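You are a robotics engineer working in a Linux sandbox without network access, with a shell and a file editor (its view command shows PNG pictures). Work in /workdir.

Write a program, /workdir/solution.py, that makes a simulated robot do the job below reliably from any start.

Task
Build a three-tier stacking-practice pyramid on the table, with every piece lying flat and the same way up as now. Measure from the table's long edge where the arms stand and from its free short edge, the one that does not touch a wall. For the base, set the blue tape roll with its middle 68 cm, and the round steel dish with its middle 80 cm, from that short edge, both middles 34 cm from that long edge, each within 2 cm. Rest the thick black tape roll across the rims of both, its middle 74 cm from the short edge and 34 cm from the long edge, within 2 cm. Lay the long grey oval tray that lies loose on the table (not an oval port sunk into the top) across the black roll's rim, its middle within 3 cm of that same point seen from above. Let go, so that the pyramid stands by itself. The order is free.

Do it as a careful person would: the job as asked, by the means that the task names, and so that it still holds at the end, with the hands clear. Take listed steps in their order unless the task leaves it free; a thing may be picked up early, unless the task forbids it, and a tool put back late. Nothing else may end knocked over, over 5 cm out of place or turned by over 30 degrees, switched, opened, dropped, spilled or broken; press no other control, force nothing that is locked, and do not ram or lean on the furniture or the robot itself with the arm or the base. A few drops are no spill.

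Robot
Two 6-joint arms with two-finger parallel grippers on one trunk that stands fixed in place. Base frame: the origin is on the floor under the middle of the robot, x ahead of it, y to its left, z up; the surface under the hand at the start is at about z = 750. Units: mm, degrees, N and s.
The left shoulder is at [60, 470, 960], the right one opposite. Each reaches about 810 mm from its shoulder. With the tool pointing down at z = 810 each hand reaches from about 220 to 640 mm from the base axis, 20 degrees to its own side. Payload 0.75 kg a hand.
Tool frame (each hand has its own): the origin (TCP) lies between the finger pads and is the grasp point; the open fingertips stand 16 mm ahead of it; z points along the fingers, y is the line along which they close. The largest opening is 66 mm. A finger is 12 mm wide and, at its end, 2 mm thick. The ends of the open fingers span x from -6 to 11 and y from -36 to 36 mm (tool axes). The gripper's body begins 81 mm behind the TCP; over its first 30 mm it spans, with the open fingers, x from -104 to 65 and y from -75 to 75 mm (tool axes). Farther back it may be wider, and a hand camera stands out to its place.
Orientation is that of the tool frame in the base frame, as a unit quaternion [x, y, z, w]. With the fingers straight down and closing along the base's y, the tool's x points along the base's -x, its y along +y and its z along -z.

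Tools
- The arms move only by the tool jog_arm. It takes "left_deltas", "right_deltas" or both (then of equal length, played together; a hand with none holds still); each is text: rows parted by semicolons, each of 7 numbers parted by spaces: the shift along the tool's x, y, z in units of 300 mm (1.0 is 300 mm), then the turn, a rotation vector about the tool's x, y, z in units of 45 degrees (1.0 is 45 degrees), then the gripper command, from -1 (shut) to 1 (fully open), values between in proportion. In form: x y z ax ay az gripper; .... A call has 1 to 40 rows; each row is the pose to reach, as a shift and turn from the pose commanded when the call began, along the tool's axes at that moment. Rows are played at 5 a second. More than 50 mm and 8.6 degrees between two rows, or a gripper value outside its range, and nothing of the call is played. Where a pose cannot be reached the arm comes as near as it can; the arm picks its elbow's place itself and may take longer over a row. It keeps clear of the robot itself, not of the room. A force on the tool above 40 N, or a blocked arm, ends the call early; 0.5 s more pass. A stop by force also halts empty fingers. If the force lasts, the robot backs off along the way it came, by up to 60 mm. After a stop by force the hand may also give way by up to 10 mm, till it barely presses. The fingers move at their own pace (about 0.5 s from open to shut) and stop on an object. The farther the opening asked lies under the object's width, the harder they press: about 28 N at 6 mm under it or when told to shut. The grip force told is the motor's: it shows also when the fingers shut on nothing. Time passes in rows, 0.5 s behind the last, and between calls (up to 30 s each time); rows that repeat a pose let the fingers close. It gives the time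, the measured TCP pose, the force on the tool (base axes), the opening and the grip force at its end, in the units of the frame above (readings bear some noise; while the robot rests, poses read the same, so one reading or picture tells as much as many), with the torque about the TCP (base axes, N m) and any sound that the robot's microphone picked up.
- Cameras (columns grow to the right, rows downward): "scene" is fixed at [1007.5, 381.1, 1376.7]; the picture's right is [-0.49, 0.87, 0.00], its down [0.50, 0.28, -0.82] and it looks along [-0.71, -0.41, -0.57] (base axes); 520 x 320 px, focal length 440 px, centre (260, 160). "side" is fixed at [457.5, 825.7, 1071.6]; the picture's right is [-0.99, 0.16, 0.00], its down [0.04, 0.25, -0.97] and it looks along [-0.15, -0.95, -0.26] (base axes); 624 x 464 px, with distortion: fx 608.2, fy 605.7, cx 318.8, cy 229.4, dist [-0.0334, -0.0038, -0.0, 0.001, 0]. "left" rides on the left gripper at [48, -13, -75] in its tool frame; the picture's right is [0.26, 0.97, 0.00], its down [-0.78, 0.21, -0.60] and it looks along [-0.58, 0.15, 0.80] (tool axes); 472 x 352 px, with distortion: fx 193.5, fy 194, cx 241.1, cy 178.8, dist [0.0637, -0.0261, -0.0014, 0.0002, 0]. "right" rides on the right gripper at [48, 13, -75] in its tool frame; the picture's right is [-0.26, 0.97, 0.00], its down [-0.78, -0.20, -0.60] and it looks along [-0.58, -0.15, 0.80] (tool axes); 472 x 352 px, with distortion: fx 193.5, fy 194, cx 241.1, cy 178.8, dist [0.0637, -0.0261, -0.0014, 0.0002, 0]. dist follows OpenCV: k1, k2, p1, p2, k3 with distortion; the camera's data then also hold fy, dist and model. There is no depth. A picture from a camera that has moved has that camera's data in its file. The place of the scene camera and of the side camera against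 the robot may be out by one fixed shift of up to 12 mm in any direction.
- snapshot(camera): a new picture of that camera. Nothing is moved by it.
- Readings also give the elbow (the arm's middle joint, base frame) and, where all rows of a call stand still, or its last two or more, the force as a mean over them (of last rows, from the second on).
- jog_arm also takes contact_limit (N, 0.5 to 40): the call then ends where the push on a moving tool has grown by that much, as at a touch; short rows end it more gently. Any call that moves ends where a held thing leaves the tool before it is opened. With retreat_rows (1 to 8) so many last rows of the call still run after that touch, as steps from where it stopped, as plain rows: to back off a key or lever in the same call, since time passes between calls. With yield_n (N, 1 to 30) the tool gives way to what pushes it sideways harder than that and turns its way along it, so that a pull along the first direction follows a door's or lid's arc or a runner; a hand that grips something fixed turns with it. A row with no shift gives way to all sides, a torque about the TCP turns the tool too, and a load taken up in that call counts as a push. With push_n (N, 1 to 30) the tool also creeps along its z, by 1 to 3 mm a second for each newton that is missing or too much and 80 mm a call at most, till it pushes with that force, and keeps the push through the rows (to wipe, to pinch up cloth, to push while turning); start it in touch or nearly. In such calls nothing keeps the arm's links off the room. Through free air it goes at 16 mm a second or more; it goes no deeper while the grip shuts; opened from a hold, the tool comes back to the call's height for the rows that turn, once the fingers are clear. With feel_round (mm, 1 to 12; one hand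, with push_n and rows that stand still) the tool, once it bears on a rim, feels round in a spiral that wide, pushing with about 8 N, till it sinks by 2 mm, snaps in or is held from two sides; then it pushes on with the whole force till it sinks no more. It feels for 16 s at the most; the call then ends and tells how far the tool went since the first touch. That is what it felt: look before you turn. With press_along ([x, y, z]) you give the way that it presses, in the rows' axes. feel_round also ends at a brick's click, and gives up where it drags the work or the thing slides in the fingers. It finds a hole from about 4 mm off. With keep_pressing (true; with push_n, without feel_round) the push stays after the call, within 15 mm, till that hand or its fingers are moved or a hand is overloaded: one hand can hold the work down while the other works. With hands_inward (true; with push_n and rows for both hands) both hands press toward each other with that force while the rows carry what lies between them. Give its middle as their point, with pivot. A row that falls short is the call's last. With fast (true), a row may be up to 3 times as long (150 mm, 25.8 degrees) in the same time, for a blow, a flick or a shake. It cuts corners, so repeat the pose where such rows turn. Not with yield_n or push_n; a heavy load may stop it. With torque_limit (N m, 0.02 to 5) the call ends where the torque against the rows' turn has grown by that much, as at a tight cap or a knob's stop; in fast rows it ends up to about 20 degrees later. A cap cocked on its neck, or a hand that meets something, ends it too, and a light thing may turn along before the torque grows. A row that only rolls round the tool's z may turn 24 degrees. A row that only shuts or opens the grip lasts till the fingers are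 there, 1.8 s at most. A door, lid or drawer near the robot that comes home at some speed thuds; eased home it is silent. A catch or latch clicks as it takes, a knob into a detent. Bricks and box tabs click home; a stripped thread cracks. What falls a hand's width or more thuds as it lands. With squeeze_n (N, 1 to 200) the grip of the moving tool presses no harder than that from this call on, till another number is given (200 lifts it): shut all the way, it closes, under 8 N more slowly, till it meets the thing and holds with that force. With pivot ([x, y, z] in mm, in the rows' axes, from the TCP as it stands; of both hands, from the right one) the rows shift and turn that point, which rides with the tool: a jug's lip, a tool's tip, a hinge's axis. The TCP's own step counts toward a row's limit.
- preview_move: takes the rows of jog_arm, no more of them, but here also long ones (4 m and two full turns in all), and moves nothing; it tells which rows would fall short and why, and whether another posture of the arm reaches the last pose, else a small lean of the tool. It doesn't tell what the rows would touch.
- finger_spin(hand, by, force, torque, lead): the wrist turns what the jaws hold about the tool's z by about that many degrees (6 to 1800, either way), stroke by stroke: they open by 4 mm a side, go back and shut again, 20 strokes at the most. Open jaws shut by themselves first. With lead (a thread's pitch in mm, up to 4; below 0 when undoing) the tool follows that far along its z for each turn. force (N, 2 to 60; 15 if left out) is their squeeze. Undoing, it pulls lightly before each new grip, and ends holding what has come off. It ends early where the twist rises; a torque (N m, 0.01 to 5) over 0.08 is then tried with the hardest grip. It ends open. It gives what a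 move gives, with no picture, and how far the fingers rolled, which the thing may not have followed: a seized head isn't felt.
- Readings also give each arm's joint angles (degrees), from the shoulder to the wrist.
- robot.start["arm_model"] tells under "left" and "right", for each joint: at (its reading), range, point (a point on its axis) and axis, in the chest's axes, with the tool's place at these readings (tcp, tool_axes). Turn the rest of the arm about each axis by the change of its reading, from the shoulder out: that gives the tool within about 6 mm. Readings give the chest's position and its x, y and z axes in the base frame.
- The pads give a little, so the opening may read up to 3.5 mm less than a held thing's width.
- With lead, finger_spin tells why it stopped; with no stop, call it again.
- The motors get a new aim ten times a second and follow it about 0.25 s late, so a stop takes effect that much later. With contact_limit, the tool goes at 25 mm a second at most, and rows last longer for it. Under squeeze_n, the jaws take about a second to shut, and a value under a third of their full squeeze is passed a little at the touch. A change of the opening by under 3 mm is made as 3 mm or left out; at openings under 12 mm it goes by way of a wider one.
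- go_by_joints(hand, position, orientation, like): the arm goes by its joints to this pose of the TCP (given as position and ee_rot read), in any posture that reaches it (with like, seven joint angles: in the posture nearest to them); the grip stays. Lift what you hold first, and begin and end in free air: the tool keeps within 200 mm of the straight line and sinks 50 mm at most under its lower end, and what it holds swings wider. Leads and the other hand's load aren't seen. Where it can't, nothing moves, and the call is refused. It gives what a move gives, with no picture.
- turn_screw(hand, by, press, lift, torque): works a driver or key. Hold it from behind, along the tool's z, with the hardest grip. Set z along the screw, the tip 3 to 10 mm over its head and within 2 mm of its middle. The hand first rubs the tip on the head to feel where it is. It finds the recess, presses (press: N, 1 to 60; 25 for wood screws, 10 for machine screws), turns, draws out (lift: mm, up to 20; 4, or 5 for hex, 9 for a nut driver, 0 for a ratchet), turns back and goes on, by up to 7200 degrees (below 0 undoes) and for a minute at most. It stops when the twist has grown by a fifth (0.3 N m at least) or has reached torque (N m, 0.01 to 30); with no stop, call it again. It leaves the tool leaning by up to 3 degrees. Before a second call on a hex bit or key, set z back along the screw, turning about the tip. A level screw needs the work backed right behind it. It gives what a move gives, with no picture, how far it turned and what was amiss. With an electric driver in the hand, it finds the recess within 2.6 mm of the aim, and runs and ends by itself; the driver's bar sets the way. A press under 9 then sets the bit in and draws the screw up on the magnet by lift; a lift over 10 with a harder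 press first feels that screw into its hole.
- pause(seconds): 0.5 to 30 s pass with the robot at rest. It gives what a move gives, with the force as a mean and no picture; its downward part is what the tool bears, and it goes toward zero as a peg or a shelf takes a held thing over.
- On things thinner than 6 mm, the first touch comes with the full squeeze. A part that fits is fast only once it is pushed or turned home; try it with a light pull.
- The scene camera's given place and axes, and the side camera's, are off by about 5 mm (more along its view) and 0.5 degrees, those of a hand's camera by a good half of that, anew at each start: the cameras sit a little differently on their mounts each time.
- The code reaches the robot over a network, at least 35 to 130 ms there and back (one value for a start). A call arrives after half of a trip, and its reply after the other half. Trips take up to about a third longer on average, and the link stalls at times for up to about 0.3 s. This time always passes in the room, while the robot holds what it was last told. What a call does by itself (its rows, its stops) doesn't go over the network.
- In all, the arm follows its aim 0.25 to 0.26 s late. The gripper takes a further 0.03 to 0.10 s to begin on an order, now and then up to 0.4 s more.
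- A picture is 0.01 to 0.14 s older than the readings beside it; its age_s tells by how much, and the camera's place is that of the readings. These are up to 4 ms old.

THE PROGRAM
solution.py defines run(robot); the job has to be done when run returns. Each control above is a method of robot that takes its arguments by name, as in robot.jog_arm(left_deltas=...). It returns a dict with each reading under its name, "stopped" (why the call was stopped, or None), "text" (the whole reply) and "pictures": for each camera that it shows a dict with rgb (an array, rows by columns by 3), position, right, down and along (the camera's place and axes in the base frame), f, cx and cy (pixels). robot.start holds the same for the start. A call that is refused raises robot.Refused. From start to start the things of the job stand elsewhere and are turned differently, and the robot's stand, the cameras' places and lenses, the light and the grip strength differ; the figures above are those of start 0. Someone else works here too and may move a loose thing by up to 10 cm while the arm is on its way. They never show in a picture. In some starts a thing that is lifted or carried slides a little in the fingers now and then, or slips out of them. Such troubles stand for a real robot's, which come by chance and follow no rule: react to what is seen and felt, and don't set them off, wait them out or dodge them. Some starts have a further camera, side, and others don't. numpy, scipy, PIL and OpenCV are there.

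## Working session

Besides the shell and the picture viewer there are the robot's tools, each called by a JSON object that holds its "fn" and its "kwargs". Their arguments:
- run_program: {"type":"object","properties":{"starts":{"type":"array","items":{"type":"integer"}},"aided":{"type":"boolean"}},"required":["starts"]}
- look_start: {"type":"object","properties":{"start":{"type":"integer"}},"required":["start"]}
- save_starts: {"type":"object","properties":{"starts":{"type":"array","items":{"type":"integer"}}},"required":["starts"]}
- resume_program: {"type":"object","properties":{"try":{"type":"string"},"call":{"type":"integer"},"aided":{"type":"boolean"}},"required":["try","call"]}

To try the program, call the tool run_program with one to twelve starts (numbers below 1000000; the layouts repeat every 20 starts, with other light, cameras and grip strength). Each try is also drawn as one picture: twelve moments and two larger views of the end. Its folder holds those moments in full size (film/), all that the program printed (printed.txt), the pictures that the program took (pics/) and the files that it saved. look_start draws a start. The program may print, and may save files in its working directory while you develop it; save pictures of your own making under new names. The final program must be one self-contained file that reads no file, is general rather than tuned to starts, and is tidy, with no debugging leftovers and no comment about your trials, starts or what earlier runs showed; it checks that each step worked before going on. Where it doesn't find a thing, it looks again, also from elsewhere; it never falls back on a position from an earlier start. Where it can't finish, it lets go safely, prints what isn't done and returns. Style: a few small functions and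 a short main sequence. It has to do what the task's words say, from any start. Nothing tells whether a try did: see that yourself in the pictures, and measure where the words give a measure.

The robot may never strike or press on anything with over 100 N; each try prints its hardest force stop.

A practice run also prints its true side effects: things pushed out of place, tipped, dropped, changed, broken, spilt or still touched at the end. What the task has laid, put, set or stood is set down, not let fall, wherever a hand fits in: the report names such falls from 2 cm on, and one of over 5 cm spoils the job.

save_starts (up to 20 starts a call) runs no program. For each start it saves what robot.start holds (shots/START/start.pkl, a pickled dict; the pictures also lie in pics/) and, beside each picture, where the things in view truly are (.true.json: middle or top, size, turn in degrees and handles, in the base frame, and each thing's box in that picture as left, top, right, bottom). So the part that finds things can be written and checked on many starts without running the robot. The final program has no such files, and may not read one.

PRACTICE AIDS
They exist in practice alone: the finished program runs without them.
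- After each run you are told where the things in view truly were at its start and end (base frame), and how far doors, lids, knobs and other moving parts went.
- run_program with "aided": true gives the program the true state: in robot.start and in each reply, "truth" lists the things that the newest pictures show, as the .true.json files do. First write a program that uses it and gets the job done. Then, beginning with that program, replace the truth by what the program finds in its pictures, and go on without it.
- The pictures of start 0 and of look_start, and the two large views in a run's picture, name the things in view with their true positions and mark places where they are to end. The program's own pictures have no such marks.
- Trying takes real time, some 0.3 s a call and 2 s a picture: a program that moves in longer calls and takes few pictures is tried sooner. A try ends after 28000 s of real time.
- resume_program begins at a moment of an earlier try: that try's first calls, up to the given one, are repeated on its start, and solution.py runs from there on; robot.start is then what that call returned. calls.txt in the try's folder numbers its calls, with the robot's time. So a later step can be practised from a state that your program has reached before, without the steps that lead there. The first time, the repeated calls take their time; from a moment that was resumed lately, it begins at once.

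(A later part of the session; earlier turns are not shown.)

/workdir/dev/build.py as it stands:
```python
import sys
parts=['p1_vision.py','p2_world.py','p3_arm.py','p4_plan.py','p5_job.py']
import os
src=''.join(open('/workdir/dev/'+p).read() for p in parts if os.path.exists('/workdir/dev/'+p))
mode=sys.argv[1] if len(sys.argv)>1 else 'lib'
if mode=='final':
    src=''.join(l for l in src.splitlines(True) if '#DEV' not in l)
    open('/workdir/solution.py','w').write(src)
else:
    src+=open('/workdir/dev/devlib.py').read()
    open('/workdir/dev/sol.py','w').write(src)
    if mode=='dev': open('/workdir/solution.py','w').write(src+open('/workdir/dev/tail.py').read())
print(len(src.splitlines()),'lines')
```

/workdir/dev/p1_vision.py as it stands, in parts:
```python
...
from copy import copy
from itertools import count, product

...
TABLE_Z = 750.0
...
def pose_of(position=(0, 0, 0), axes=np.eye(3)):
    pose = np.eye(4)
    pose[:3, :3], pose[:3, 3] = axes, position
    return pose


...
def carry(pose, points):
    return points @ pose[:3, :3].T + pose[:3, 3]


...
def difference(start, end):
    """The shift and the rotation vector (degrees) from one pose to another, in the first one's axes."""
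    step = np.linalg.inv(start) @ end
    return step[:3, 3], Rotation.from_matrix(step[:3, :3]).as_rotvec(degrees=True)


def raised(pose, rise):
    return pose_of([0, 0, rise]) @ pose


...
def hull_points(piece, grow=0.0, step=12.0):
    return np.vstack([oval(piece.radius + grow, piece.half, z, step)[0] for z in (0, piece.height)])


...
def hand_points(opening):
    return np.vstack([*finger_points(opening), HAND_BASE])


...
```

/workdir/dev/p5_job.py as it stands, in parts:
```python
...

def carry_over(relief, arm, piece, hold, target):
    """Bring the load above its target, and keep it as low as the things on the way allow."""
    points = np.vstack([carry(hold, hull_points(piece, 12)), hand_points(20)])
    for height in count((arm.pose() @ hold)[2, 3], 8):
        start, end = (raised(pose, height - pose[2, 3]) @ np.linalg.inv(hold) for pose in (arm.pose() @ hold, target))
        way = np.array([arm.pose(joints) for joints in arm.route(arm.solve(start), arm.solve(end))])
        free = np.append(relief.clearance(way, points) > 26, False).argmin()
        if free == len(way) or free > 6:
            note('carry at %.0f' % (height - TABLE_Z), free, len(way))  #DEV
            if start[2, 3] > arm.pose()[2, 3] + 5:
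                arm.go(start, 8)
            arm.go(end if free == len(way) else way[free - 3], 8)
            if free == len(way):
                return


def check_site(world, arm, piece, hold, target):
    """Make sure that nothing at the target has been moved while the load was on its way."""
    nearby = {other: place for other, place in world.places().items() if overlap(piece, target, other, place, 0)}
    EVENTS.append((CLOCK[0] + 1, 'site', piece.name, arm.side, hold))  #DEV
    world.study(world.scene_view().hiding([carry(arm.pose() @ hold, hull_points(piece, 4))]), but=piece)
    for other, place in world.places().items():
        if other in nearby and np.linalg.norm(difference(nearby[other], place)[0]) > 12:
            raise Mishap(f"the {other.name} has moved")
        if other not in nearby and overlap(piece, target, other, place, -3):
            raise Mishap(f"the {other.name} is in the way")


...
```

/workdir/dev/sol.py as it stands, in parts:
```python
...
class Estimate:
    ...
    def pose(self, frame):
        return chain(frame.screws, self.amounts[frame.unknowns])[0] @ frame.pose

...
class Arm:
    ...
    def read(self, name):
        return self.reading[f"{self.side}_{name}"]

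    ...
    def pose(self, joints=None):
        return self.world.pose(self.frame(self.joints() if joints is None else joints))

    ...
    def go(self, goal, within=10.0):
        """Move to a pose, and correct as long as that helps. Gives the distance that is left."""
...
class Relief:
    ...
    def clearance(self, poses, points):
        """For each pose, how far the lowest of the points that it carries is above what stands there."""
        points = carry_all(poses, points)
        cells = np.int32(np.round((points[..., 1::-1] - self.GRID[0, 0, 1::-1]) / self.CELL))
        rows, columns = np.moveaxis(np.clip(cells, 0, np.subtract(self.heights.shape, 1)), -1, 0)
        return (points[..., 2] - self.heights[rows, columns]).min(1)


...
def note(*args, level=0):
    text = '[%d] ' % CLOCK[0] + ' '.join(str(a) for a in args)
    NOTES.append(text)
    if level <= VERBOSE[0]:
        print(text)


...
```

View /workdir/runs/009_start18/film.png

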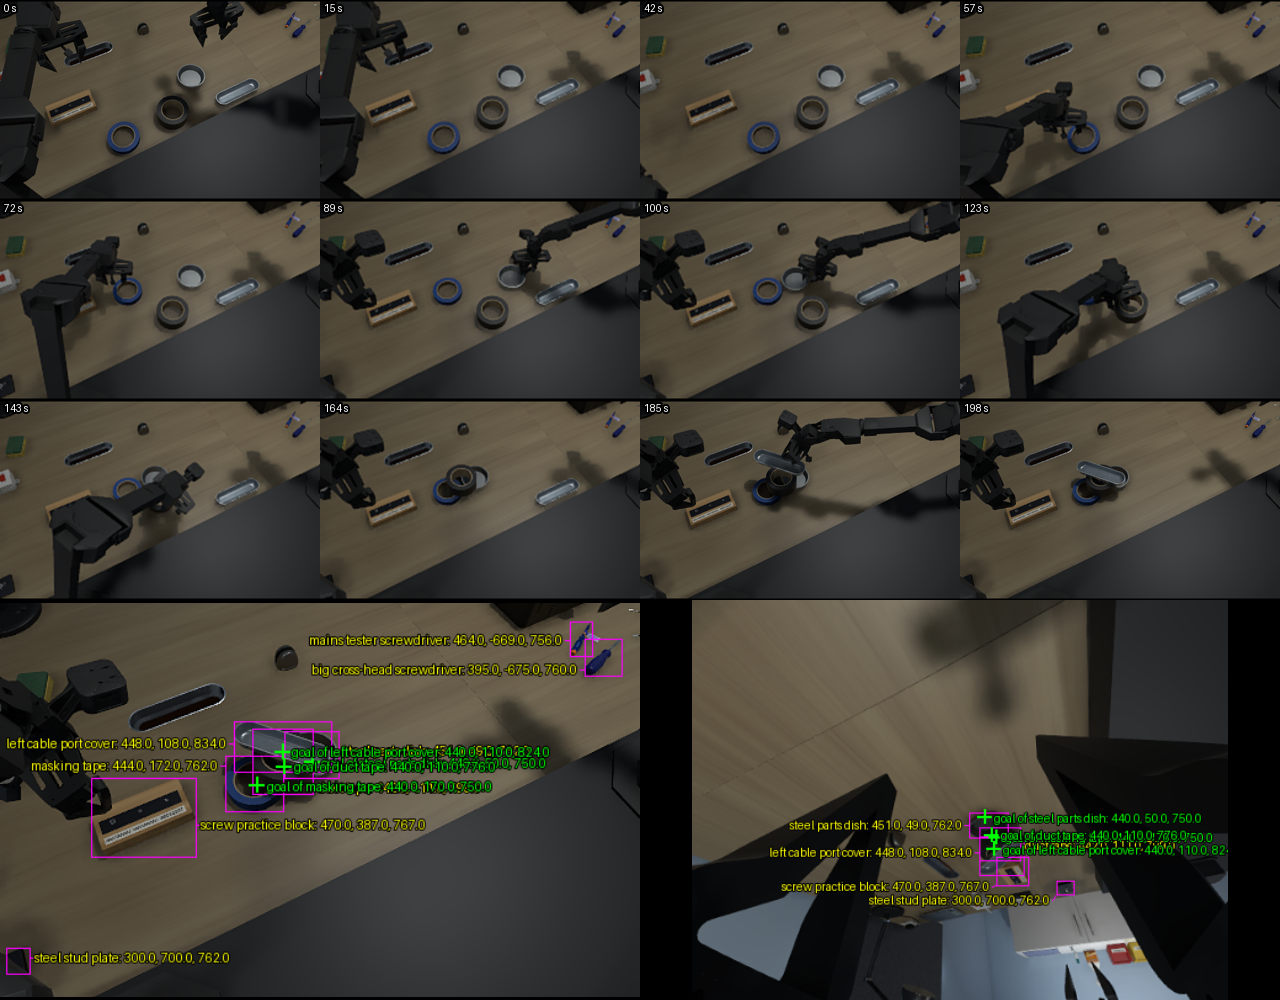

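```bash
cd /workdir/dev && python - <<'EOF'
s=open('p5_job.py').read()
a=s.index('def carry_over');b=s.index('def check_site')
s=s[:a]+'''def carry_over(relief, arm, piece, hold, target):
    """Bring the load above its target in short legs, and keep it as low as the things on the way allow."""
    start = arm.pose() @ hold
    way = between(start, raised(target, start[2, 3] - target[2, 3]), 10, 5) @ np.linalg.inv(hold)
    points = np.vstack([carry(hold, hull_points(piece, 12)), hand_points(20)])
    rises = np.maximum.accumulate(np.maximum(30 - relief.clearance(way, points), 0))
    risen = 0
    for leg in np.array_split(np.arange(len(way)), len(way) // 10 + 1):
        rise = rises[leg[-1]]
        if rise > risen + 5:
            arm.go(raised(arm.pose(), rise - risen), 8)
        arm.go(raised(way[leg[-1]], rise), 8)
        risen = rise
        note('carried at %.0f' % (start[2, 3] + rise - TABLE_Z))  #DEV


'''+s[b:]
open('p5_job.py','w').write(s)
s=open('p1_vision.py').read()
s=s.replace("from itertools import count, product","from itertools import product")
s=s.replace('''def raised(pose, rise):''','''def between(start, end, shift_step, turn_step):
    """Poses along the straight way from one pose to another, no farther apart than the given steps."""
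    shift, spin = difference(start, end)
    number = int(max(np.linalg.norm(shift) / shift_step, np.linalg.norm(spin) / turn_step)) + 2
    return start @ np.array([pose_of(part * shift, Rotation.from_rotvec(part * spin, degrees=True).as_matrix())
                             for part in np.linspace(0, 1, number)])


def raised(pose, rise):''')
open('p1_vision.py','w').write(s)
EOF
python build.py dev; cd ../runs; cut -c1-170 009_start16/notes.txt | grep -v "  go" | sed -n '5,140p'
```

```text
1099 lines
[25] corner guess [147. 749.]
[28] state oval  [-267 -165  -73] t0 d[1 0 0] | black [-234   73  -26] t1 d[ 0 -3  0] | steel [-42 -11   0] t0 d[-1 -1  0] | blue  [-120  175    0] t0 d[ 0 -4  1]
[28] plan blue tape roll left cost 12 tilt 0 at [-28.2  37.8] turn -0 r [339.5 541.7] to [487.2  67.6 750. ]
[35] at grasp [ 0.6  0.9 -1. ] [ 0.  -0.3  0. ]
[36] shut 16.6 [ 1.   1.9 -0.1] [-0.2 -0.3  0. ] [0.6, 0.6, 7.9]
[37] STOPPED stopped in row 4 (left hand): the held thing left the tool; the commanded pose is now the measured one [-0.2, 0.4, 0.8]
[41] new body blue tape roll [360.3 241.2 750.2] tilt 0.1 flat score 0.83 least 0.65 sur 3
[43] state oval  [-267 -165  -73] t0 d[1 0 0] | black [-234   73  -26] t1 d[-1 -3  0] | steel [-42 -11   0] t0 d[-1 -1  0] | blue  [-127  173    0] t0 d[ 0 -4  1]
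[43] plan blue tape roll left cost 12 tilt 0 at [-7.4 46.6] turn 30 r [348.7 541.4] to [487.9  67.9 750. ]
[50] at grasp [-0.1 -1.  -0.9] [ 0.2 -0.1 -0.2]
[51] shut 16.3 [-0.1 -1.  -0.9] [ 0.2 -0.1 -0.2] [1.6, -0.9, 5.5]
[53] load 1.00 32 [-0.2 -0.2  0.3] [-0.9  0.4 -0.1] tilt 1.0 16.3 d[-1 -4  0]
[53] carry at 43 11 11
[56] load 1.00 33 [-1.8  0.2 -0.1] [ 0.1  0.6 -1. ] tilt 0.8 15.5 d[ 0 -5 -1]
[64] state oval  [-267 -166  -73] t0 d[ 1 -1  0] | black [-234   72  -26] t1 d[-1 -4  0] | steel [-42 -12   0] t0 d[-1 -2  0] | blue  [1 1 0] t0 d[-2 -3  1]
[64] plan steel dish right cost 4 tilt 14 at [-47.3 -13.7] turn -0 r [477.3 511.9] to [487.7 -51.7 750. ]
[71] at grasp [-1.1  0.9 -1.9] [-1.   0.4 -0. ]
[72] shut 4.4 [-1.1 -1.3 -2.4] [-0.7  0.3  0.4] [-6.5, -6.5, 5.1]
[74] load 1.00 64 [-4.2  1.9 -7.1] [-3.8  9.2  2.3] tilt 10.5 2.6 d[-1 -1 -1]
[74] carry at 55 3 3
[78] load 1.00 64 [ 0.1  0.2 -1.9] [0.1 0.3 0.1] tilt 0.7 2.6 d[ 0 -1 -2]
[86] state oval  [-267 -167  -73] t1 d[ 1 -1  0] | black [-234   72  -25] t1 d[-1 -4  0] | blue  [1 0 0] t0 d[-2 -4  0] | steel [ 1 -1  0] t0 d[-1 -2  0]
[86] plan black tape roll left cost 37 tilt 20 at [14. 46.] turn -0 r [360.1 549.5] to [487.    8.6 775. ]
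[93] at grasp [-0.5 -0.3 -0.3] [-0.   0.2 -0. ]
[94] shut 18.5 [-1.3 -1.   0.1] [ 0.1 -0.  -0.1] [-4.9, 9.3, 4.0]
[95] STOPPED stopped in row 4 (left hand): the held thing left the tool; the commanded pose is now the measured one [1.6, -2.1, -0.3]
[99] new body black tape roll [258.1  87.8 749.9] tilt 0.2 flat score 0.80 least 0.65 sur 5
[101] state oval  [-266 -167  -73] t1 d[ 2 -2  0] | blue  [2 0 0] t0 d[-1 -4  1] | steel [ 1 -2  0] t0 d[-1 -3  0] | black [-228   79  -25] t0 d[ 1 -4  0]
[101] plan black tape roll left cost 37 tilt 0 at [-6.8 47.7] turn 30 r [386.8 582.4] to [486.4   8.9 775. ]
[108] at grasp [-0.1 -0.2 -1.6] [-0.2 -0.1 -0.3]
[109] shut 19.6 [ 0.6 -0.1 -1.3] [-0.1  0.1 -0.2] [5.1, -7.5, 11.2]
[111] load 0.97 28 [-0.4 -1.1  0.9] [-2.   0.7  0. ] tilt 2.4 19.6 d[-1 -5  0]
[111] carry at 72 13 13
[115] load 0.93 26 [-0.4  1.   0.2] [ 1.5  0.5 -0. ] tilt 2.8 19.6 d[-1 -8 -1]
[123] state oval  [-266 -167  -73] t1 d[ 2 -2  0] | blue  [ 2 -1  0] t0 d[-2 -5  1] | steel [ 1 -3  0] t0 d[-1 -4  0] | black [2 2 0] t0 d[ 0 -4  0]
[123] plan oval tray right cost 50 tilt 30 at [ 2.8 26.2] turn -60 r [291.  535.5] to [486.4   9.2 823. ]
[131] at grasp [-0.8 -1.8  0.2] [ 0.3 -0.3  0. ]
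[132] shut 3.0 [-1.4 -2.1  0.2] [ 0.3 -0.5  0.8] [2.3, 1.2, 5.8]
[134] load 1.00 46 [ 0.1  3.7 -6.8] [ 5.7 -3.2  2. ] tilt 7.1 1.5 d[-1 -2 -5]
[134] carry at 85 7 13
[136] carry at 117 9 9
[140] load 0.98 43 [ 0.1 -0.4 -0.8] [-0.1 -0.9  0.4] tilt 1.4 1.5 d[ 1  3 -7]
[156] state blue  [0 1 0] t0 d[-3 -3  1] | steel [ 2 -2  1] t0 d[ 0 -3  0] | black [ 1  2 -1] t0 d[-1 -4 -1] | oval  [ 0 -6  0] t1 d[-1 -3  0]
```

```bash
cd /workdir; ls; ls dev; wc -l dev/p*.py solution.py; cat dev/build.py
```

```text
dev
pics
runs
shots
solution.py
start0
build.py
cal.py
cal_003_start0.pkl
cal_003_start15.pkl
cal_003_start7.pkl
cmdchk.py
d1.py
d2.py
d3.py
d4.py
d5.py
dbg.py
det.pkl
devlib.py
ds.pkl
ds.py
ds2.py
ds3.py
ds_stat.py
edges.py
fa.py
false.pkl
feats.pkl
feats.py
fing.py
fing2.py
geo.py
kin.py
lag.py
lag2.py
m1.py
p1_vision.py
p2_world.py
p3_arm.py
p4_old.txt
p4_plan.py
p5_job.py
p5_old.txt
passive.py
pick.py
probe_base.py
pv.py
raw.py
replay.py
sol.py
surv.py
t_det.py
t_det2.py
t_false.py
t_load.py
t_plan.py
t_port.py
t_scene.py
t_world.py
tail.py
util.py
   385 dev/p1_vision.py
   188 dev/p2_world.py
   135 dev/p3_arm.py
   134 dev/p4_plan.py
   209 dev/p5_job.py
    77 dev/passive.py
    15 dev/pick.py
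    26 dev/probe_base.py
    38 dev/pv.py
  1139 solution.py
  2346 total
import sys
parts=['p1_vision.py','p2_world.py','p3_arm.py','p4_plan.py','p5_job.py']
import os
src=''.join(open('/workdir/dev/'+p).read() for p in parts if os.path.exists('/workdir/dev/'+p))
mode=sys.argv[1] if len(sys.argv)>1 else 'lib'
if mode=='final':
    src=''.join(l for l in src.splitlines(True) if '#DEV' not in l)
    open('/workdir/solution.py','w').write(src)
else:
    src+=open('/workdir/dev/devlib.py').read()
    open('/workdir/dev/sol.py','w').write(src)
    if mode=='dev': open('/workdir/solution.py','w').write(src+open('/workdir/dev/tail.py').read())
print(len(src.splitlines()),'lines')
```

```bash
cd /workdir; cat dev/p1_vision.py
```

```text
"""Build a three-tier pyramid from two tape rolls, a steel dish and an oval tray.

Every picture adds outlines of the pieces and of the table's edges to one least-squares
estimate, which holds their places and also the errors of the arms' readings.
Poses are 4 x 4 matrices in the base frame; lengths are in mm.
"""
from collections import namedtuple
from contextlib import suppress
from copy import copy
from itertools import product

import cv2
import numpy as np
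from scipy.linalg import block_diag
from scipy.spatial.transform import Rotation

WIDE_OPEN = 66
TABLE_Z = 750.0
BEVEL = 2.5  # the table's top face ends this far short of its edges
PLINTH = np.array([[-100.0, -620.0, 770.0], [170.0, 620.0, 833.0]])  # the box that carries the arms

# Seen from above, a piece is the set of points within `radius` of a line of length 2 * `half`.
# It is pinched by its wall, which lies `wall` from that line and leans out by `flare` degrees,
# with the fingertips `depth` below the rim. Its goal is given from the long and the short edge.
Piece = namedtuple("Piece", "name radius half height core wall flare depth opening goal level")
BLUE = Piece("blue tape roll", 55.8, 0, 25.1, 39.6, 47, 0, 19, 52, (340, 680), 0)
DISH = Piece("steel dish", 52.3, 0, 22.8, None, 47, 14, 15, 32, (340, 800), 0)
BLACK = Piece("black tape roll", 57.2, 0, 48.1, 39.4, 48, 0, 30, 52, (340, 740), 25)
TRAY = Piece("oval tray", 26.0, 67.5, 22.4, None, 25.5, 4, 13, 28, (340, 740), 73)
PIECES = (BLUE, DISH, BLACK, TRAY)


# ---------------------------------------------------------------- geometry

def pose_of(position=(0, 0, 0), axes=np.eye(3)):
    pose = np.eye(4)
    pose[:3, :3], pose[:3, 3] = axes, position
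    return pose


def square(axes):
    """The rotation matrix nearest to three axes that were read with few digits."""
    return Rotation.from_matrix(np.transpose(axes)).as_matrix()


def turn(axis, degrees):
    return pose_of(axes=Rotation.from_euler(axis, degrees, degrees=True).as_matrix())


def carry(pose, points):
    return points @ pose[:3, :3].T + pose[:3, 3]


def carry_all(poses, points):
    return np.einsum("nij,pj->npi", poses[:, :3, :3], points) + poses[:, None, :3, 3]


def difference(start, end):
    """The shift and the rotation vector (degrees) from one pose to another, in the first one's axes."""
    step = np.linalg.inv(start) @ end
    return step[:3, 3], Rotation.from_matrix(step[:3, :3]).as_rotvec(degrees=True)


def between(start, end, shift_step, turn_step):
    """Poses along the straight way from one pose to another, no farther apart than the given steps."""
    shift, spin = difference(start, end)
    number = int(max(np.linalg.norm(shift) / shift_step, np.linalg.norm(spin) / turn_step)) + 2
    return start @ np.array([pose_of(part * shift, Rotation.from_rotvec(part * spin, degrees=True).as_matrix())
                             for part in np.linspace(0, 1, number)])


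def raised(pose, rise):
    return pose_of([0, 0, rise]) @ pose


def backed(tool, distance):
    return tool @ pose_of([0, 0, -distance])


def heading(pose):
    """The turn about the vertical that a pose holds."""
    return np.degrees(np.arctan2(pose[1, 0] - pose[0, 1], pose[0, 0] + pose[1, 1]))


def tilt(pose):
    return np.degrees(np.arccos(np.clip(pose[2, 2], -1, 1)))


def hinges(axes, points):
    """Screws that turn by one degree about lines."""
    return np.radians(np.hstack([axes, np.cross(points, axes)]))


def freedoms(pose, turns, shifts):
    """Six screws that turn about and shift along the axes of a pose by the given amounts."""
    axes = pose[:3, :3].T
    screws = np.vstack([hinges(axes, pose[:3, 3]), np.hstack([0 * axes, axes])])
    return screws * np.r_[np.ones(3) * turns, np.ones(3) * shifts][:, None]


def chain(screws, amounts):
    """The motion made by a chain of screws, and the screws as that motion leaves them."""
    spin, slide = screws[:, :3] * amounts[:, None], screws[:, 3:] * amounts[:, None]
    angle = np.maximum(np.linalg.norm(spin, axis=1, keepdims=True), 1e-4)
    across = np.cross(spin, slide)
    steps = np.tile(np.eye(4), (len(screws), 1, 1))
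    steps[:, :3, :3] = Rotation.from_rotvec(spin).as_matrix()
    steps[:, :3, 3] = (slide + across * (1 - np.cos(angle)) / angle ** 2
                       + np.cross(spin, across) * (angle - np.sin(angle)) / angle ** 3)
    for i in range(1, len(steps)):
        steps[i] = steps[i - 1] @ steps[i]
    spin, slide = np.einsum("nij,nkj->kni", steps[:, :3, :3], screws.reshape(-1, 2, 3))
    return steps[-1], np.hstack([spin, slide + np.cross(steps[:, :3, 3], spin)])


def oval(radius, half, z, step=5.0):
    """Points and outward normals round an oval with straight sides, or round a circle."""
    arc = np.linspace(-np.pi / 2, np.pi / 2, round(np.pi * radius / step), endpoint=False)
    side = np.arange(half, -half, -step)
    angle = np.r_[arc, np.full(len(side), np.pi / 2)]
    normals = np.c_[np.cos(angle), np.sin(angle), 0 * angle]
    points = radius * normals + np.outer(np.r_[np.full(len(arc), half), side], [1, 0, 0])
    return np.vstack([points, -points]) + [0, 0, z], np.vstack([normals, -normals])


def box_points(box, counts):
    return np.array(list(product(*map(np.linspace, *box, counts))), float)


def table_points(x, y):
    return np.dstack(np.meshgrid(x, y, TABLE_Z))


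def hull_points(piece, grow=0.0, step=12.0):
    return np.vstack([oval(piece.radius + grow, piece.half, z, step)[0] for z in (0, piece.height)])


def top(piece, pose):
    return carry(pose, hull_points(piece))[:, 2].max()


def beside(piece, pose, points):
    """How far points lie outside a piece's footprint."""
    local = carry(np.linalg.inv(pose), points)
    return np.hypot(np.maximum(abs(local[..., 0]) - piece.half, 0), local[..., 1]) - piece.radius


def overlap(piece, pose, other, place, margin):
    return beside(piece, pose, carry(place, np.vstack([hull_points(other), np.zeros(3)]))).min() < margin


HAND_BASE = box_points([[-104, -75, -81], [65, 75, -81]], (6, 6, 1))


def finger_points(opening):
    """Corners of both fingers at several heights, as an array [finger, point, xyz] in the tool frame."""
    z = np.linspace(16, -68, 13)
    low, high = np.interp(z, [-68, 16], [-30, -1.5]), np.interp(z, [-68, 16], [36, 9.5])
    inner, outer = 0 * z, np.interp(z, [-68, -35, 16], [25, 24, 2.5])
    finger = np.vstack([np.c_[x, y + opening / 2, z] for x in (low, high) for y in (inner, outer)])
    return np.array([finger, finger * [1, -1, 1]])


def hand_points(opening):
    return np.vstack([*finger_points(opening), HAND_BASE])


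def pinch_point(piece):
    """Where the pads bear on a piece's wall, in the tool frame."""
    return np.array([4, 0, 16 - piece.depth / 2])


# ---------------------------------------------------------------- outlines in pictures

# A cue is a filter across an outline: (picture layer, offset outward, weight).
RIM = (("warm", 1, 1), ("warm", -1, -1))
SHOULDER = (("light", -1, 0.5), ("light", 1, -0.5))
BRIGHT_LINE = (("light", 0, 0.5), ("light", 2, -0.25), ("light", -2, -0.25))
LIP = BRIGHT_LINE + (("warm", 0, -1), ("warm", 2, 1))
CORE = BRIGHT_LINE + (("warm", 0, 0.3), ("warm", 2, -0.3))
SILHOUETTE = (("grey", 1, 1), ("grey", -1, -1))
BRINK = (("foreign", 1, 1), ("foreign", -1, -1))

Outline = namedtuple("Outline", "points normals tangents cue")
Marks = namedtuple("Marks", "points pixels normals noise")
Fit = namedtuple("Fit", "pose marks share")


def level_outline(points, normals, cue):
    return Outline(points, normals, np.cross([0, 0, 1], normals), cue)


def piece_outlines(piece, eye=(0, 0, 1e6)):
    """The edges of a piece's top that show from `eye`, given in the piece's frame."""
    close = eye[2] - piece.height < 85
    step = 2.5 if close else 5
    rim, normals = oval(piece.radius, piece.half, piece.height, step)
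    if not piece.core:
        return [level_outline(rim, normals, LIP)]
    near = ((eye - rim) * normals).sum(1) > 0.2 * (eye[2] - piece.height)
    return [level_outline(rim[~near], normals[~near], RIM),
            level_outline(rim[near], normals[near], SHOULDER + RIM if close else SHOULDER),
            level_outline(*oval(piece.core, 0, piece.height, step), CORE)]


def table_outlines(eye, sight):
    """The short and the long edge, from their common corner on, where `eye` is well above them on the inner side."""
    outlines = []
    for ends, number, normal in (([[20, -BEVEL, 0], [600, -BEVEL, 0]], 59, (0, 1, 0)),
                                ([[BEVEL, -20, 0], [BEVEL, -1500, 0]], 149, (-1, 0, 0))):
        points = np.linspace(*ends, number)
        points = points[(((eye - points) ** 2).sum(1) < sight * eye[2]) & (eye @ normal < 0)]
        outlines.append(level_outline(points, np.tile(normal, (len(points), 1)), BRINK))
    return outlines


def finger_outlines(opening):
    """The edges of the fingers that a hand camera sees against the background."""
    edges = (((-1, 0, 16), (-19.1, 4.8, -35), (-1, 0, 0), 14), ((8.5, 2.5, 16), (17, 19.7, -25), (1, 0, 0), 14),
             ((0, 0, 16), (7, 0, 16), (0, 0, 1), 6))
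    outlines = []
    for (start, end, normal, number), mirror in product(edges, ([1, 1, 1], [1, -1, 1])):
        points = (np.linspace(start, end, number + 1)[1:] + [0, opening / 2, 0]) * mirror
        outlines.append(Outline(points, np.tile(normal, (number, 1)), np.gradient(points, axis=0) / 4, SILHOUETTE))
    return outlines


class View:
    """A picture with its camera, its colour layers and the mask of what is hidden in it."""

    def __init__(self, picture):
        self.pose = pose_of(picture["position"], square([picture[name] for name in ("right", "down", "along")]))
        self.rgb = picture["rgb"]  #DEV
        self.focal = np.array([picture["f"], picture.get("fy", picture["f"])])
        self.centre = np.array([picture["cx"], picture["cy"]])
        self.distortion = picture.get("dist", np.zeros(5))
        red, green, blue = cv2.split(cv2.GaussianBlur(np.float32(picture["rgb"]), (0, 0), 0.8) + 8)
        self.layers = {"warm": np.log(red / blue), "rosy": np.log(red * blue / green ** 2),
                       "light": np.log(red + green + blue), "clear": np.ones_like(red)}

    def table_colour(self):
        pixels = self.project(table_points(np.arange(280, 700, 10), np.arange(-400, 500, 10)))
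        clear = self.sample("clear", pixels) > 0.99
        return {name: np.median(self.sample(name, pixels)[clear]) for name in ("warm", "rosy", "light")}

    def refer_to(self, table_colour):
        """Express all colours relative to the bare table's."""
        for name, value in table_colour.items():
            self.layers[name] = self.layers[name] - value
        self.layers["grey"] = np.exp(self.layers["light"])
        self.layers["wooden"] = self.layers["warm"] + 0.15 * self.layers["light"]
        self.layers["foreign"] = np.hypot(self.layers["warm"], self.layers["rosy"])
        bare = (self.layers["foreign"] < 0.11) & (self.layers["light"] > -0.6) & (self.layers["clear"] > 0)
        self.layers["bare"] = cv2.erode(np.float32(bare), np.ones((3, 3)))

    def project(self, points):
        local = (points - self.pose[:3, 3]) @ self.pose[:3, :3]
        depth = np.maximum(local[..., 2], 0.55 * np.hypot(local[..., 0], local[..., 1]) + 1e-3)
        x, y = local[..., 0] / depth, local[..., 1] / depth
        k1, k2, p1, p2, k3 = self.distortion
        r2 = x * x + y * y
        scale = 1 + r2 * (k1 + r2 * (k2 + r2 * k3))
        return np.stack([x * scale + 2 * p1 * x * y + p2 * (r2 + 2 * x * x),
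                         y * scale + 2 * p2 * x * y + p1 * (r2 + 2 * y * y)], -1) * self.focal + self.centre

    def sample(self, layer, pixels):
        grid = np.float32(pixels).reshape(len(pixels), -1, 2)
        return cv2.remap(self.layers[layer], grid, None, cv2.INTER_LINEAR).reshape(pixels.shape[:-1])

    def fit_piece(self, piece, start, screws, guess=0):
        outlines = piece_outlines(piece, carry(np.linalg.inv(start), self.pose[:3, 3]))
        return self.fit(outlines, start, screws, guess=guess)

    def shown(self, piece, pose):
        """The share of a piece's rim that is in sight, and neither too far off nor at too low an angle."""
        rim = carry(pose, piece_outlines(piece)[0].points)
        distance = np.linalg.norm(rim - self.pose[:3, 3], axis=1)
        slant = (self.pose[2, 3] - rim[:, 2]) / distance
        return np.mean(self.sample("clear", self.project(rim)) * (slant > 0.3) * (slant * self.focal[0] > distance / 6))

    def resembles(self, piece, pose):
        """Whether the colours within an outline are those of the piece."""
        def ring(radius, below=0, layer="warm", percentile=50):
            pixels = self.project(carry(pose, oval(radius, piece.half, piece.height - below)[0]))
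            values = self.sample(layer, pixels)[self.sample("clear", pixels) > 0.99]
            return np.percentile(values, percentile) if len(values) else np.nan

        face, middle = ring(piece.radius - 7), 0.3 * piece.radius
        if piece is BLUE:
            return face < -0.62
        if piece is BLACK:
            return -0.62 < face < min(-0.15, ring(piece.core) - 0.1)
        has_floor = ring(middle, 10) < -0.18 and ring(middle, 10, "light") > -0.8
        stands_out = ring(piece.wall - 2.5, 13, "wooden", 80) < -0.09  # a sunk port shows no outer wall
        return -0.65 < face < -0.18 and has_floor and stands_out

    def hiding(self, solids, margin=3):
        """A copy of this view in which the given convex solids are masked."""
        clear = self.layers["clear"].copy()
        for points in solids:
            ahead = (points - self.pose[:3, 3]) @ self.pose[:3, 2] > 1
            if ahead.any():
                hull = cv2.convexHull(np.int32(np.round(self.project(points[ahead]))))
                cv2.fillConvexPoly(clear, hull, 0)
                cv2.polylines(clear, [hull], True, 0, 2 * margin)
        view = copy(self)
        view.layers = {**self.layers, "clear": clear}
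        return view

    def misfit(self, pose, marks):
        """Distances of an outline from its marks, in units of their noise, and their change per screw."""
        points = carry(pose, marks.points)
        nudged = points + np.vstack([np.zeros(3), 0.1 * np.eye(3)])[:, None]
        distance = ((self.project(nudged) - marks.pixels) * marks.normals).sum(-1) / marks.noise
        slope = (distance[1:] - distance[0]).T / 0.1
        return distance[0], np.hstack([np.cross(points, slope), slope])

    def trace(self, outlines, pose, reach):
        """Seek an outline within `reach` of its expected place. Gives the marks and the count in sight."""
        found, in_sight = [], 0
        for points, normals, tangents, cue in outlines:
            if not len(points):
                continue
            pixels, outward, onward = (self.project(carry(pose, points + step)) for step in (0, normals, tangents))
            across = (onward - pixels)[:, ::-1] * [1, -1]
            across /= np.linalg.norm(across, axis=1, keepdims=True) + 1e-9
            zoom = ((outward - pixels) * across).sum(1, keepdims=True)
            across *= np.sign(zoom)
            unit = across * np.maximum(1, 1.1 * abs(zoom))
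            steps = np.linspace(-reach, reach, 8 * int(reach) + 1)
            line = pixels[:, None] + steps[:, None] * unit[:, None]
            response = sum(weight * self.sample(layer, line + offset * unit[:, None])
                           for layer, offset, weight in cue)
            clear = np.minimum(*(self.sample("clear", line + side * unit[:, None]) for side in (-2, 2))) > 0.99
            best = np.argmax(response * clear * (1 - 0.4 * (steps / reach) ** 2), axis=1)
            rows, inner = np.arange(len(best)), np.clip(best, 1, len(steps) - 2)
            good = (response[rows, best] > 0.06) & clear[rows, inner - 1] & clear[rows, inner + 1] & (best == inner)
            in_sight += clear[:, len(steps) // 2].sum()
            found.append((points[good], line[rows, best][good], across[good], np.hypot(0.45, 0.5 * zoom[good, 0])))
        return Marks(*(np.concatenate(part) for part in zip(*found))), in_sight

    def fit(self, outlines, start, screws, reaches=(5, 4, 3, 2, 2), guess=0):
        """Move outlines onto the picture. Gives the pose, the marks that fit, and their share of those in sight."""
        amounts = np.zeros(len(screws)) + guess
        pose = chain(screws, amounts)[0] @ start
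        for reach in reaches:
            marks, in_sight = self.trace(outlines, pose, reach)
            if len(marks.points) < 8:
                return Fit(pose, marks, 0.0)
            for _ in range(3):
                distance, slope = self.misfit(pose, marks)
                slope = slope @ screws.T
                weighted = slope.T * 0.3 / (1 + (distance / reach) ** 2)
                amounts -= np.linalg.solve(weighted @ slope + np.eye(len(screws)), weighted @ distance + amounts)
                pose = chain(screws, amounts)[0] @ start
        good = abs(self.misfit(pose, marks)[0]) < 2
        return Fit(pose, Marks(*(part[good] for part in marks)), good.sum() / max(in_sight, 1))

    def search(self, outlines, plane, extent, headings, number=3, cell=2.5):
        """The poses in a plane, within `extent` of its origin, at which outlines match the picture best."""
        layer = outlines[0].cue[-1][0]
        points = np.vstack([outline.points for outline in outlines])
        normals = np.vstack([outline.normals * (-1 if outline.cue is CORE else 1) for outline in outlines])
        size = int(np.hypot(points[:, 0], points[:, 1]).max() / cell) + 1
        span = np.int32(np.ones(2) * extent / cell)
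        x, y = np.meshgrid(*(cell * np.arange(-n - size, n + size + 1) for n in span))
        pixels = self.project(carry(plane, np.dstack([x, y, 0 * x + points[0, 2]])))
        clear = cv2.erode(np.float32(self.sample("clear", pixels) > 0.99), np.ones((5, 5)))
        slope = np.dstack(np.gradient(cv2.GaussianBlur(self.sample(layer, pixels), (0, 0), 1.0), cell)[::-1])
        slope *= clear[..., None] / np.sqrt((slope ** 2).sum(2, keepdims=True) + 0.015 ** 2)
        scores = []
        for angle in headings:
            columns, rows = np.int32(np.round(carry(turn("z", angle), points)[:, :2] / cell)).T + size
            stencil = np.zeros((2 * size + 1, 2 * size + 1, 3), np.float32)
            np.add.at(stencil, (rows, columns), carry(turn("z", angle), normals) + [0, 0, 1])
            in_sight = cv2.matchTemplate(clear, stencil[..., 2], cv2.TM_CCORR)
            scores.append(cv2.matchTemplate(np.float32(slope), stencil[..., :2], cv2.TM_CCORR)
                          / (0.6 * in_sight + 0.4 * len(points)))
        score, angle, poses = np.max(scores, 0), np.argmax(scores, 0), []
        while len(poses) < number and score.max() > 0.15:
            row, column = np.unravel_index(score.argmax(), score.shape)
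            shift = pose_of([*(cell * ([column, row] - span)), 0])
            poses.append(plane @ shift @ turn("z", headings[angle[row, column]]))
            cv2.circle(score, (int(column), int(row)), int(25 / cell), 0, -1)
        return poses
```

```bash
cd /workdir; cat dev/p2_world.py
```

```text
# ---------------------------------------------------------------- what is known of the room

Frame = namedtuple("Frame", "pose screws unknowns")  # a pose and the screws by which it may be wrong


class Estimate:
    """An iterated Kalman filter over the amounts of screws. Each starts at 0 with a spread of 1."""

    def __init__(self):
        self.amounts, self.spread = np.zeros(0), np.zeros((0, 0))

    def unknowns(self, number=6):
        self.amounts, self.spread = np.r_[self.amounts, np.zeros(number)], block_diag(self.spread, np.eye(number))
        return np.arange(len(self.amounts))[-number:]

    def frame(self, pose, turns, shifts):
        return Frame(pose, freedoms(pose, turns, shifts), self.unknowns())

    def pose(self, frame):
        return chain(frame.screws, self.amounts[frame.unknowns])[0] @ frame.pose

    def leeway(self, camera, body=Frame(None, np.zeros((0, 6)), np.zeros(0, int))):
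        """Six screws that span what is not known of a body's pose as a camera sees it."""
        index = np.r_[camera.unknowns, body.unknowns]
        root = np.linalg.cholesky(self.spread[np.ix_(index, index)] + 1e-9 * np.eye(len(index)))
        return np.linalg.qr(root.T @ np.vstack([-camera.screws, body.screws]), mode="r")

    def accept(self, view, body, marks, limit=30):
        """Take in marks of a body's outline, unless they are too much at odds with what is known."""
        camera, amounts = view.camera, self.amounts
        index, noise = np.r_[camera.unknowns, body.unknowns], max(1, len(marks.points) / 15)
        for _ in range(4):
            (camera_move, camera_screws), (body_move, body_screws) = (
                chain(frame.screws, amounts[frame.unknowns]) for frame in (camera, body))
            view.pose = camera_move @ camera.pose
            distance, slope = view.misfit(body_move @ body.pose, marks)
            slope = slope @ np.vstack([-camera_screws, body_screws]).T
            news = slope @ (amounts - self.amounts)[index] - distance
            shared = self.spread[:, index] @ slope.T
            weight = np.linalg.inv(slope @ shared[index] + noise * np.eye(len(news)))
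            amounts = self.amounts + shared @ (weight @ news)
        accepted = news @ weight @ news < limit
        TRACE.append(news @ weight @ news)  #DEV
        if accepted:
            self.amounts, self.spread = amounts, self.spread - shared @ weight @ shared.T
        view.pose = self.pose(camera)
        return accepted


class World(Estimate):
    """The table's corner and the pieces that are not in a hand, as the pictures so far show them."""

    def __init__(self, robot):
        super().__init__()
        self.robot, self.corner, self.bodies = robot, None, {}
        self.views, self.colours, self.scene_camera = [], {}, None
        self.arms = [Arm(self, side) for side in ("left", "right")]

    def place(self, piece):
        return self.pose(self.bodies[piece])

    def places(self, but=None):
        return {piece: self.place(piece) for piece in self.bodies if piece is not but}

    def at(self, spot):
        return self.pose(self.corner) @ spot

    def as_spot(self, pose):
        return np.linalg.inv(self.pose(self.corner)) @ pose

    def goal(self, piece):
        return self.at(pose_of([piece.goal[0], -piece.goal[1], piece.level]))

    def put(self, piece, pose):
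        """Note that a piece has been set down at about this pose. It may have nudged its neighbours."""
        for other, place in {**self.places(), piece: pose}.items():
            if overlap(piece, pose, other, place, 10):
                self.bodies[other] = self.frame(place, (0.5, 0.5, 5), (6, 6, 0.7))

    def lying_on(self, piece):
        pose = self.place(piece)
        return [other for other, place in self.places(piece).items()
                if place[2, 3] > pose[2, 3] + 6 and overlap(piece, pose, other, place, 0)]

    def add_view(self, name, view, camera):
        view.camera, view.pose = camera, self.pose(camera)
        if name not in self.colours:
            self.colours[name] = view.table_colour()
        view.refer_to(self.colours[name])
        self.views.append(view)
        return view

    def scene_view(self):
        """A picture from the fixed camera, with the arms masked."""
        view = View(self.robot.snapshot(camera="scene")["pictures"]["scene"])
        self.scene_camera = self.scene_camera or self.frame(view.pose, 0.5, 8)
        view = view.hiding(solid for arm in self.arms for solid in arm.solids())
        return self.add_view("scene", view, self.scene_camera)

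    def could_rest(self, piece, pose, flat):
        """Whether a piece at this pose would be within reach, and neither float nor sink into what is under it."""
        lowest = carry(pose, hull_points(piece))[:, 2].min()
        support = max([TABLE_Z] + [place[2, 3] + other.height for other, place in self.places(piece).items()
                                   if place[2, 3] < pose[2, 3] + 15 and overlap(piece, pose, other, place, -5)])
        return pose[0, 3] < 670 and (support if flat else TABLE_Z) - 8 < lowest < support + 8

    def seek(self, view, piece, least_share):
        """Search a view for a piece, flat or else askew: near its last place if it has one, else anywhere."""
        last, extent = (self.place(piece), 130) if piece in self.bodies else (pose_of([410, 0, TABLE_Z]), (260, 520))
        headings = heading(last) + (np.arange(-90, 90, 6) if piece.half else np.zeros(1))
        starts = [start for z in {TABLE_Z, TABLE_Z + piece.level}
                  for start in view.search(piece_outlines(piece), pose_of([*last[:2, 3], z]), extent, headings)]
        for flat, turns, shifts in ((True, (0.5, 0.5, 8), (60, 60, 0.7)), (False, 6, (30, 30, 12))):
            matches = []
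            for start in starts:
                screws = np.vstack([self.leeway(view.camera), freedoms(start, turns, np.minimum(shifts, 12))])
                pose, marks, share = view.fit_piece(piece, start, screws)
                score, guess = share * view.shown(piece, pose), start if flat else pose
                if 'cands' in OPT: OPT['cands'].append((piece.name, flat, share, score, view.resembles(piece, pose), self.could_rest(piece, guess, flat), pose[:3, 3], tilt(pose)))  #DEV
                if (share > max(least_share, 0 if flat else 0.78) and score > 0.55 and view.resembles(piece, pose)
                        and self.could_rest(piece, guess, flat)):
                    matches.append((score, guess, marks))
            if matches:
                _, guess, marks = max(matches, key=lambda match: match[0])
                if piece in self.bodies and self.accept(view, self.bodies[piece], marks):
                    return True
                body = self.frame(guess, turns, shifts)
                if self.accept(view, body, marks):
                    self.bodies[piece] = body
                    note('new body', piece.name, self.pose(body)[:3, 3], 'tilt %.1f' % tilt(self.pose(body)), 'flat' if flat else 'ASKEW', 'score %.2f least %.2f sur %.0f' % (_, least_share, TRACE[-1]))  #DEV
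                    return True
        return False

    def locate(self, view, piece):
        """Measure a piece where it is expected; only a clearly better match elsewhere shows that it has moved."""
        view.pose, body = self.pose(view.camera), self.bodies.get(piece)
        rim = (self.pose(body)[2, 3] if body else TABLE_Z) + piece.height
        view = view.hiding(carry(place, hull_points(other)) for other, place in self.places(piece).items()
                           if place[2, 3] + other.height > rim + 10)
        if not body:
            return self.seek(view, piece, 0.65)
        if view.shown(piece, self.pose(body)) < 0.25:
            return False
        _, marks, share = view.fit_piece(piece, self.pose(body), 1.5 * self.leeway(view.camera, body))
        if share > 0.8:
            return self.accept(view, body, marks) or self.seek(view, piece, 0.8)
        return self.seek(view, piece, max(0.72, share + 0.15)) or share > 0.62 and self.accept(view, body, marks, 18)

    def study(self, view, but=None):
        """Measure all that a view shows, from the top tier down. Gives the pieces found."""
        found = {piece for piece in PIECES[::-1] if piece is not but and self.locate(view, piece)}
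        if self.corner:
            self.trace_edges(view)
        draw(self, view, found)  #DEV
        return found

    def bare_table(self, points):
        """Which points of a grid have been seen as bare table top."""
        for view in self.views:
            view.pose = self.pose(view.camera)
        return np.uint8(np.any([view.sample("bare", view.project(points)) > 0.99 for view in self.views], 0))

    def find_corner(self):
        """Place the corner where the bare table top ends, and measure both edges in the pictures so far."""
        points = table_points(np.arange(-50, 500, 3), np.arange(550, 1050, 3))
        bare = points[cv2.morphologyEx(self.bare_table(points), cv2.MORPH_OPEN, np.ones((11, 11))) > 0]
        if len(bare):
            guess = pose_of([bare[:, 0].min() - 7, bare[:, 1].max() + 7, TABLE_Z])
            self.corner = self.frame(guess, (0, 0, 0.25), (15, 15, 0))
            note('corner guess', guess[:2, 3])  #DEV
            if min(sum(self.trace_edges(view) for view in self.views[::-1])) < 10:
                self.corner = None
        return self.corner is not None

    def trace_edges(self, view):
        """Measure the table's edges in a view. Gives the counts of marks on the short and on the long one."""
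        view.pose, corner = self.pose(view.camera), self.pose(self.corner)
        view = view.hiding([box_points(PLINTH, (6, 40, 2))]
                           + [carry(place, hull_points(piece)) for piece, place in self.places().items()])
        eye = carry(np.linalg.inv(corner), view.pose[:3, 3])
        outlines = [outline for outline in table_outlines(eye, 6 * view.focal[0]) if len(outline.points)]
        if outlines:
            _, marks, share = view.fit(outlines, corner, freedoms(corner, (0.5, 0.5, 1.5), (8, 8, 2)), (12, 8, 5, 3, 2))
            if share > 0.6 and self.accept(view, self.corner, marks):
                return (abs(marks.points[:, :2]) > BEVEL).sum(0)
        return np.zeros(2, int)
```

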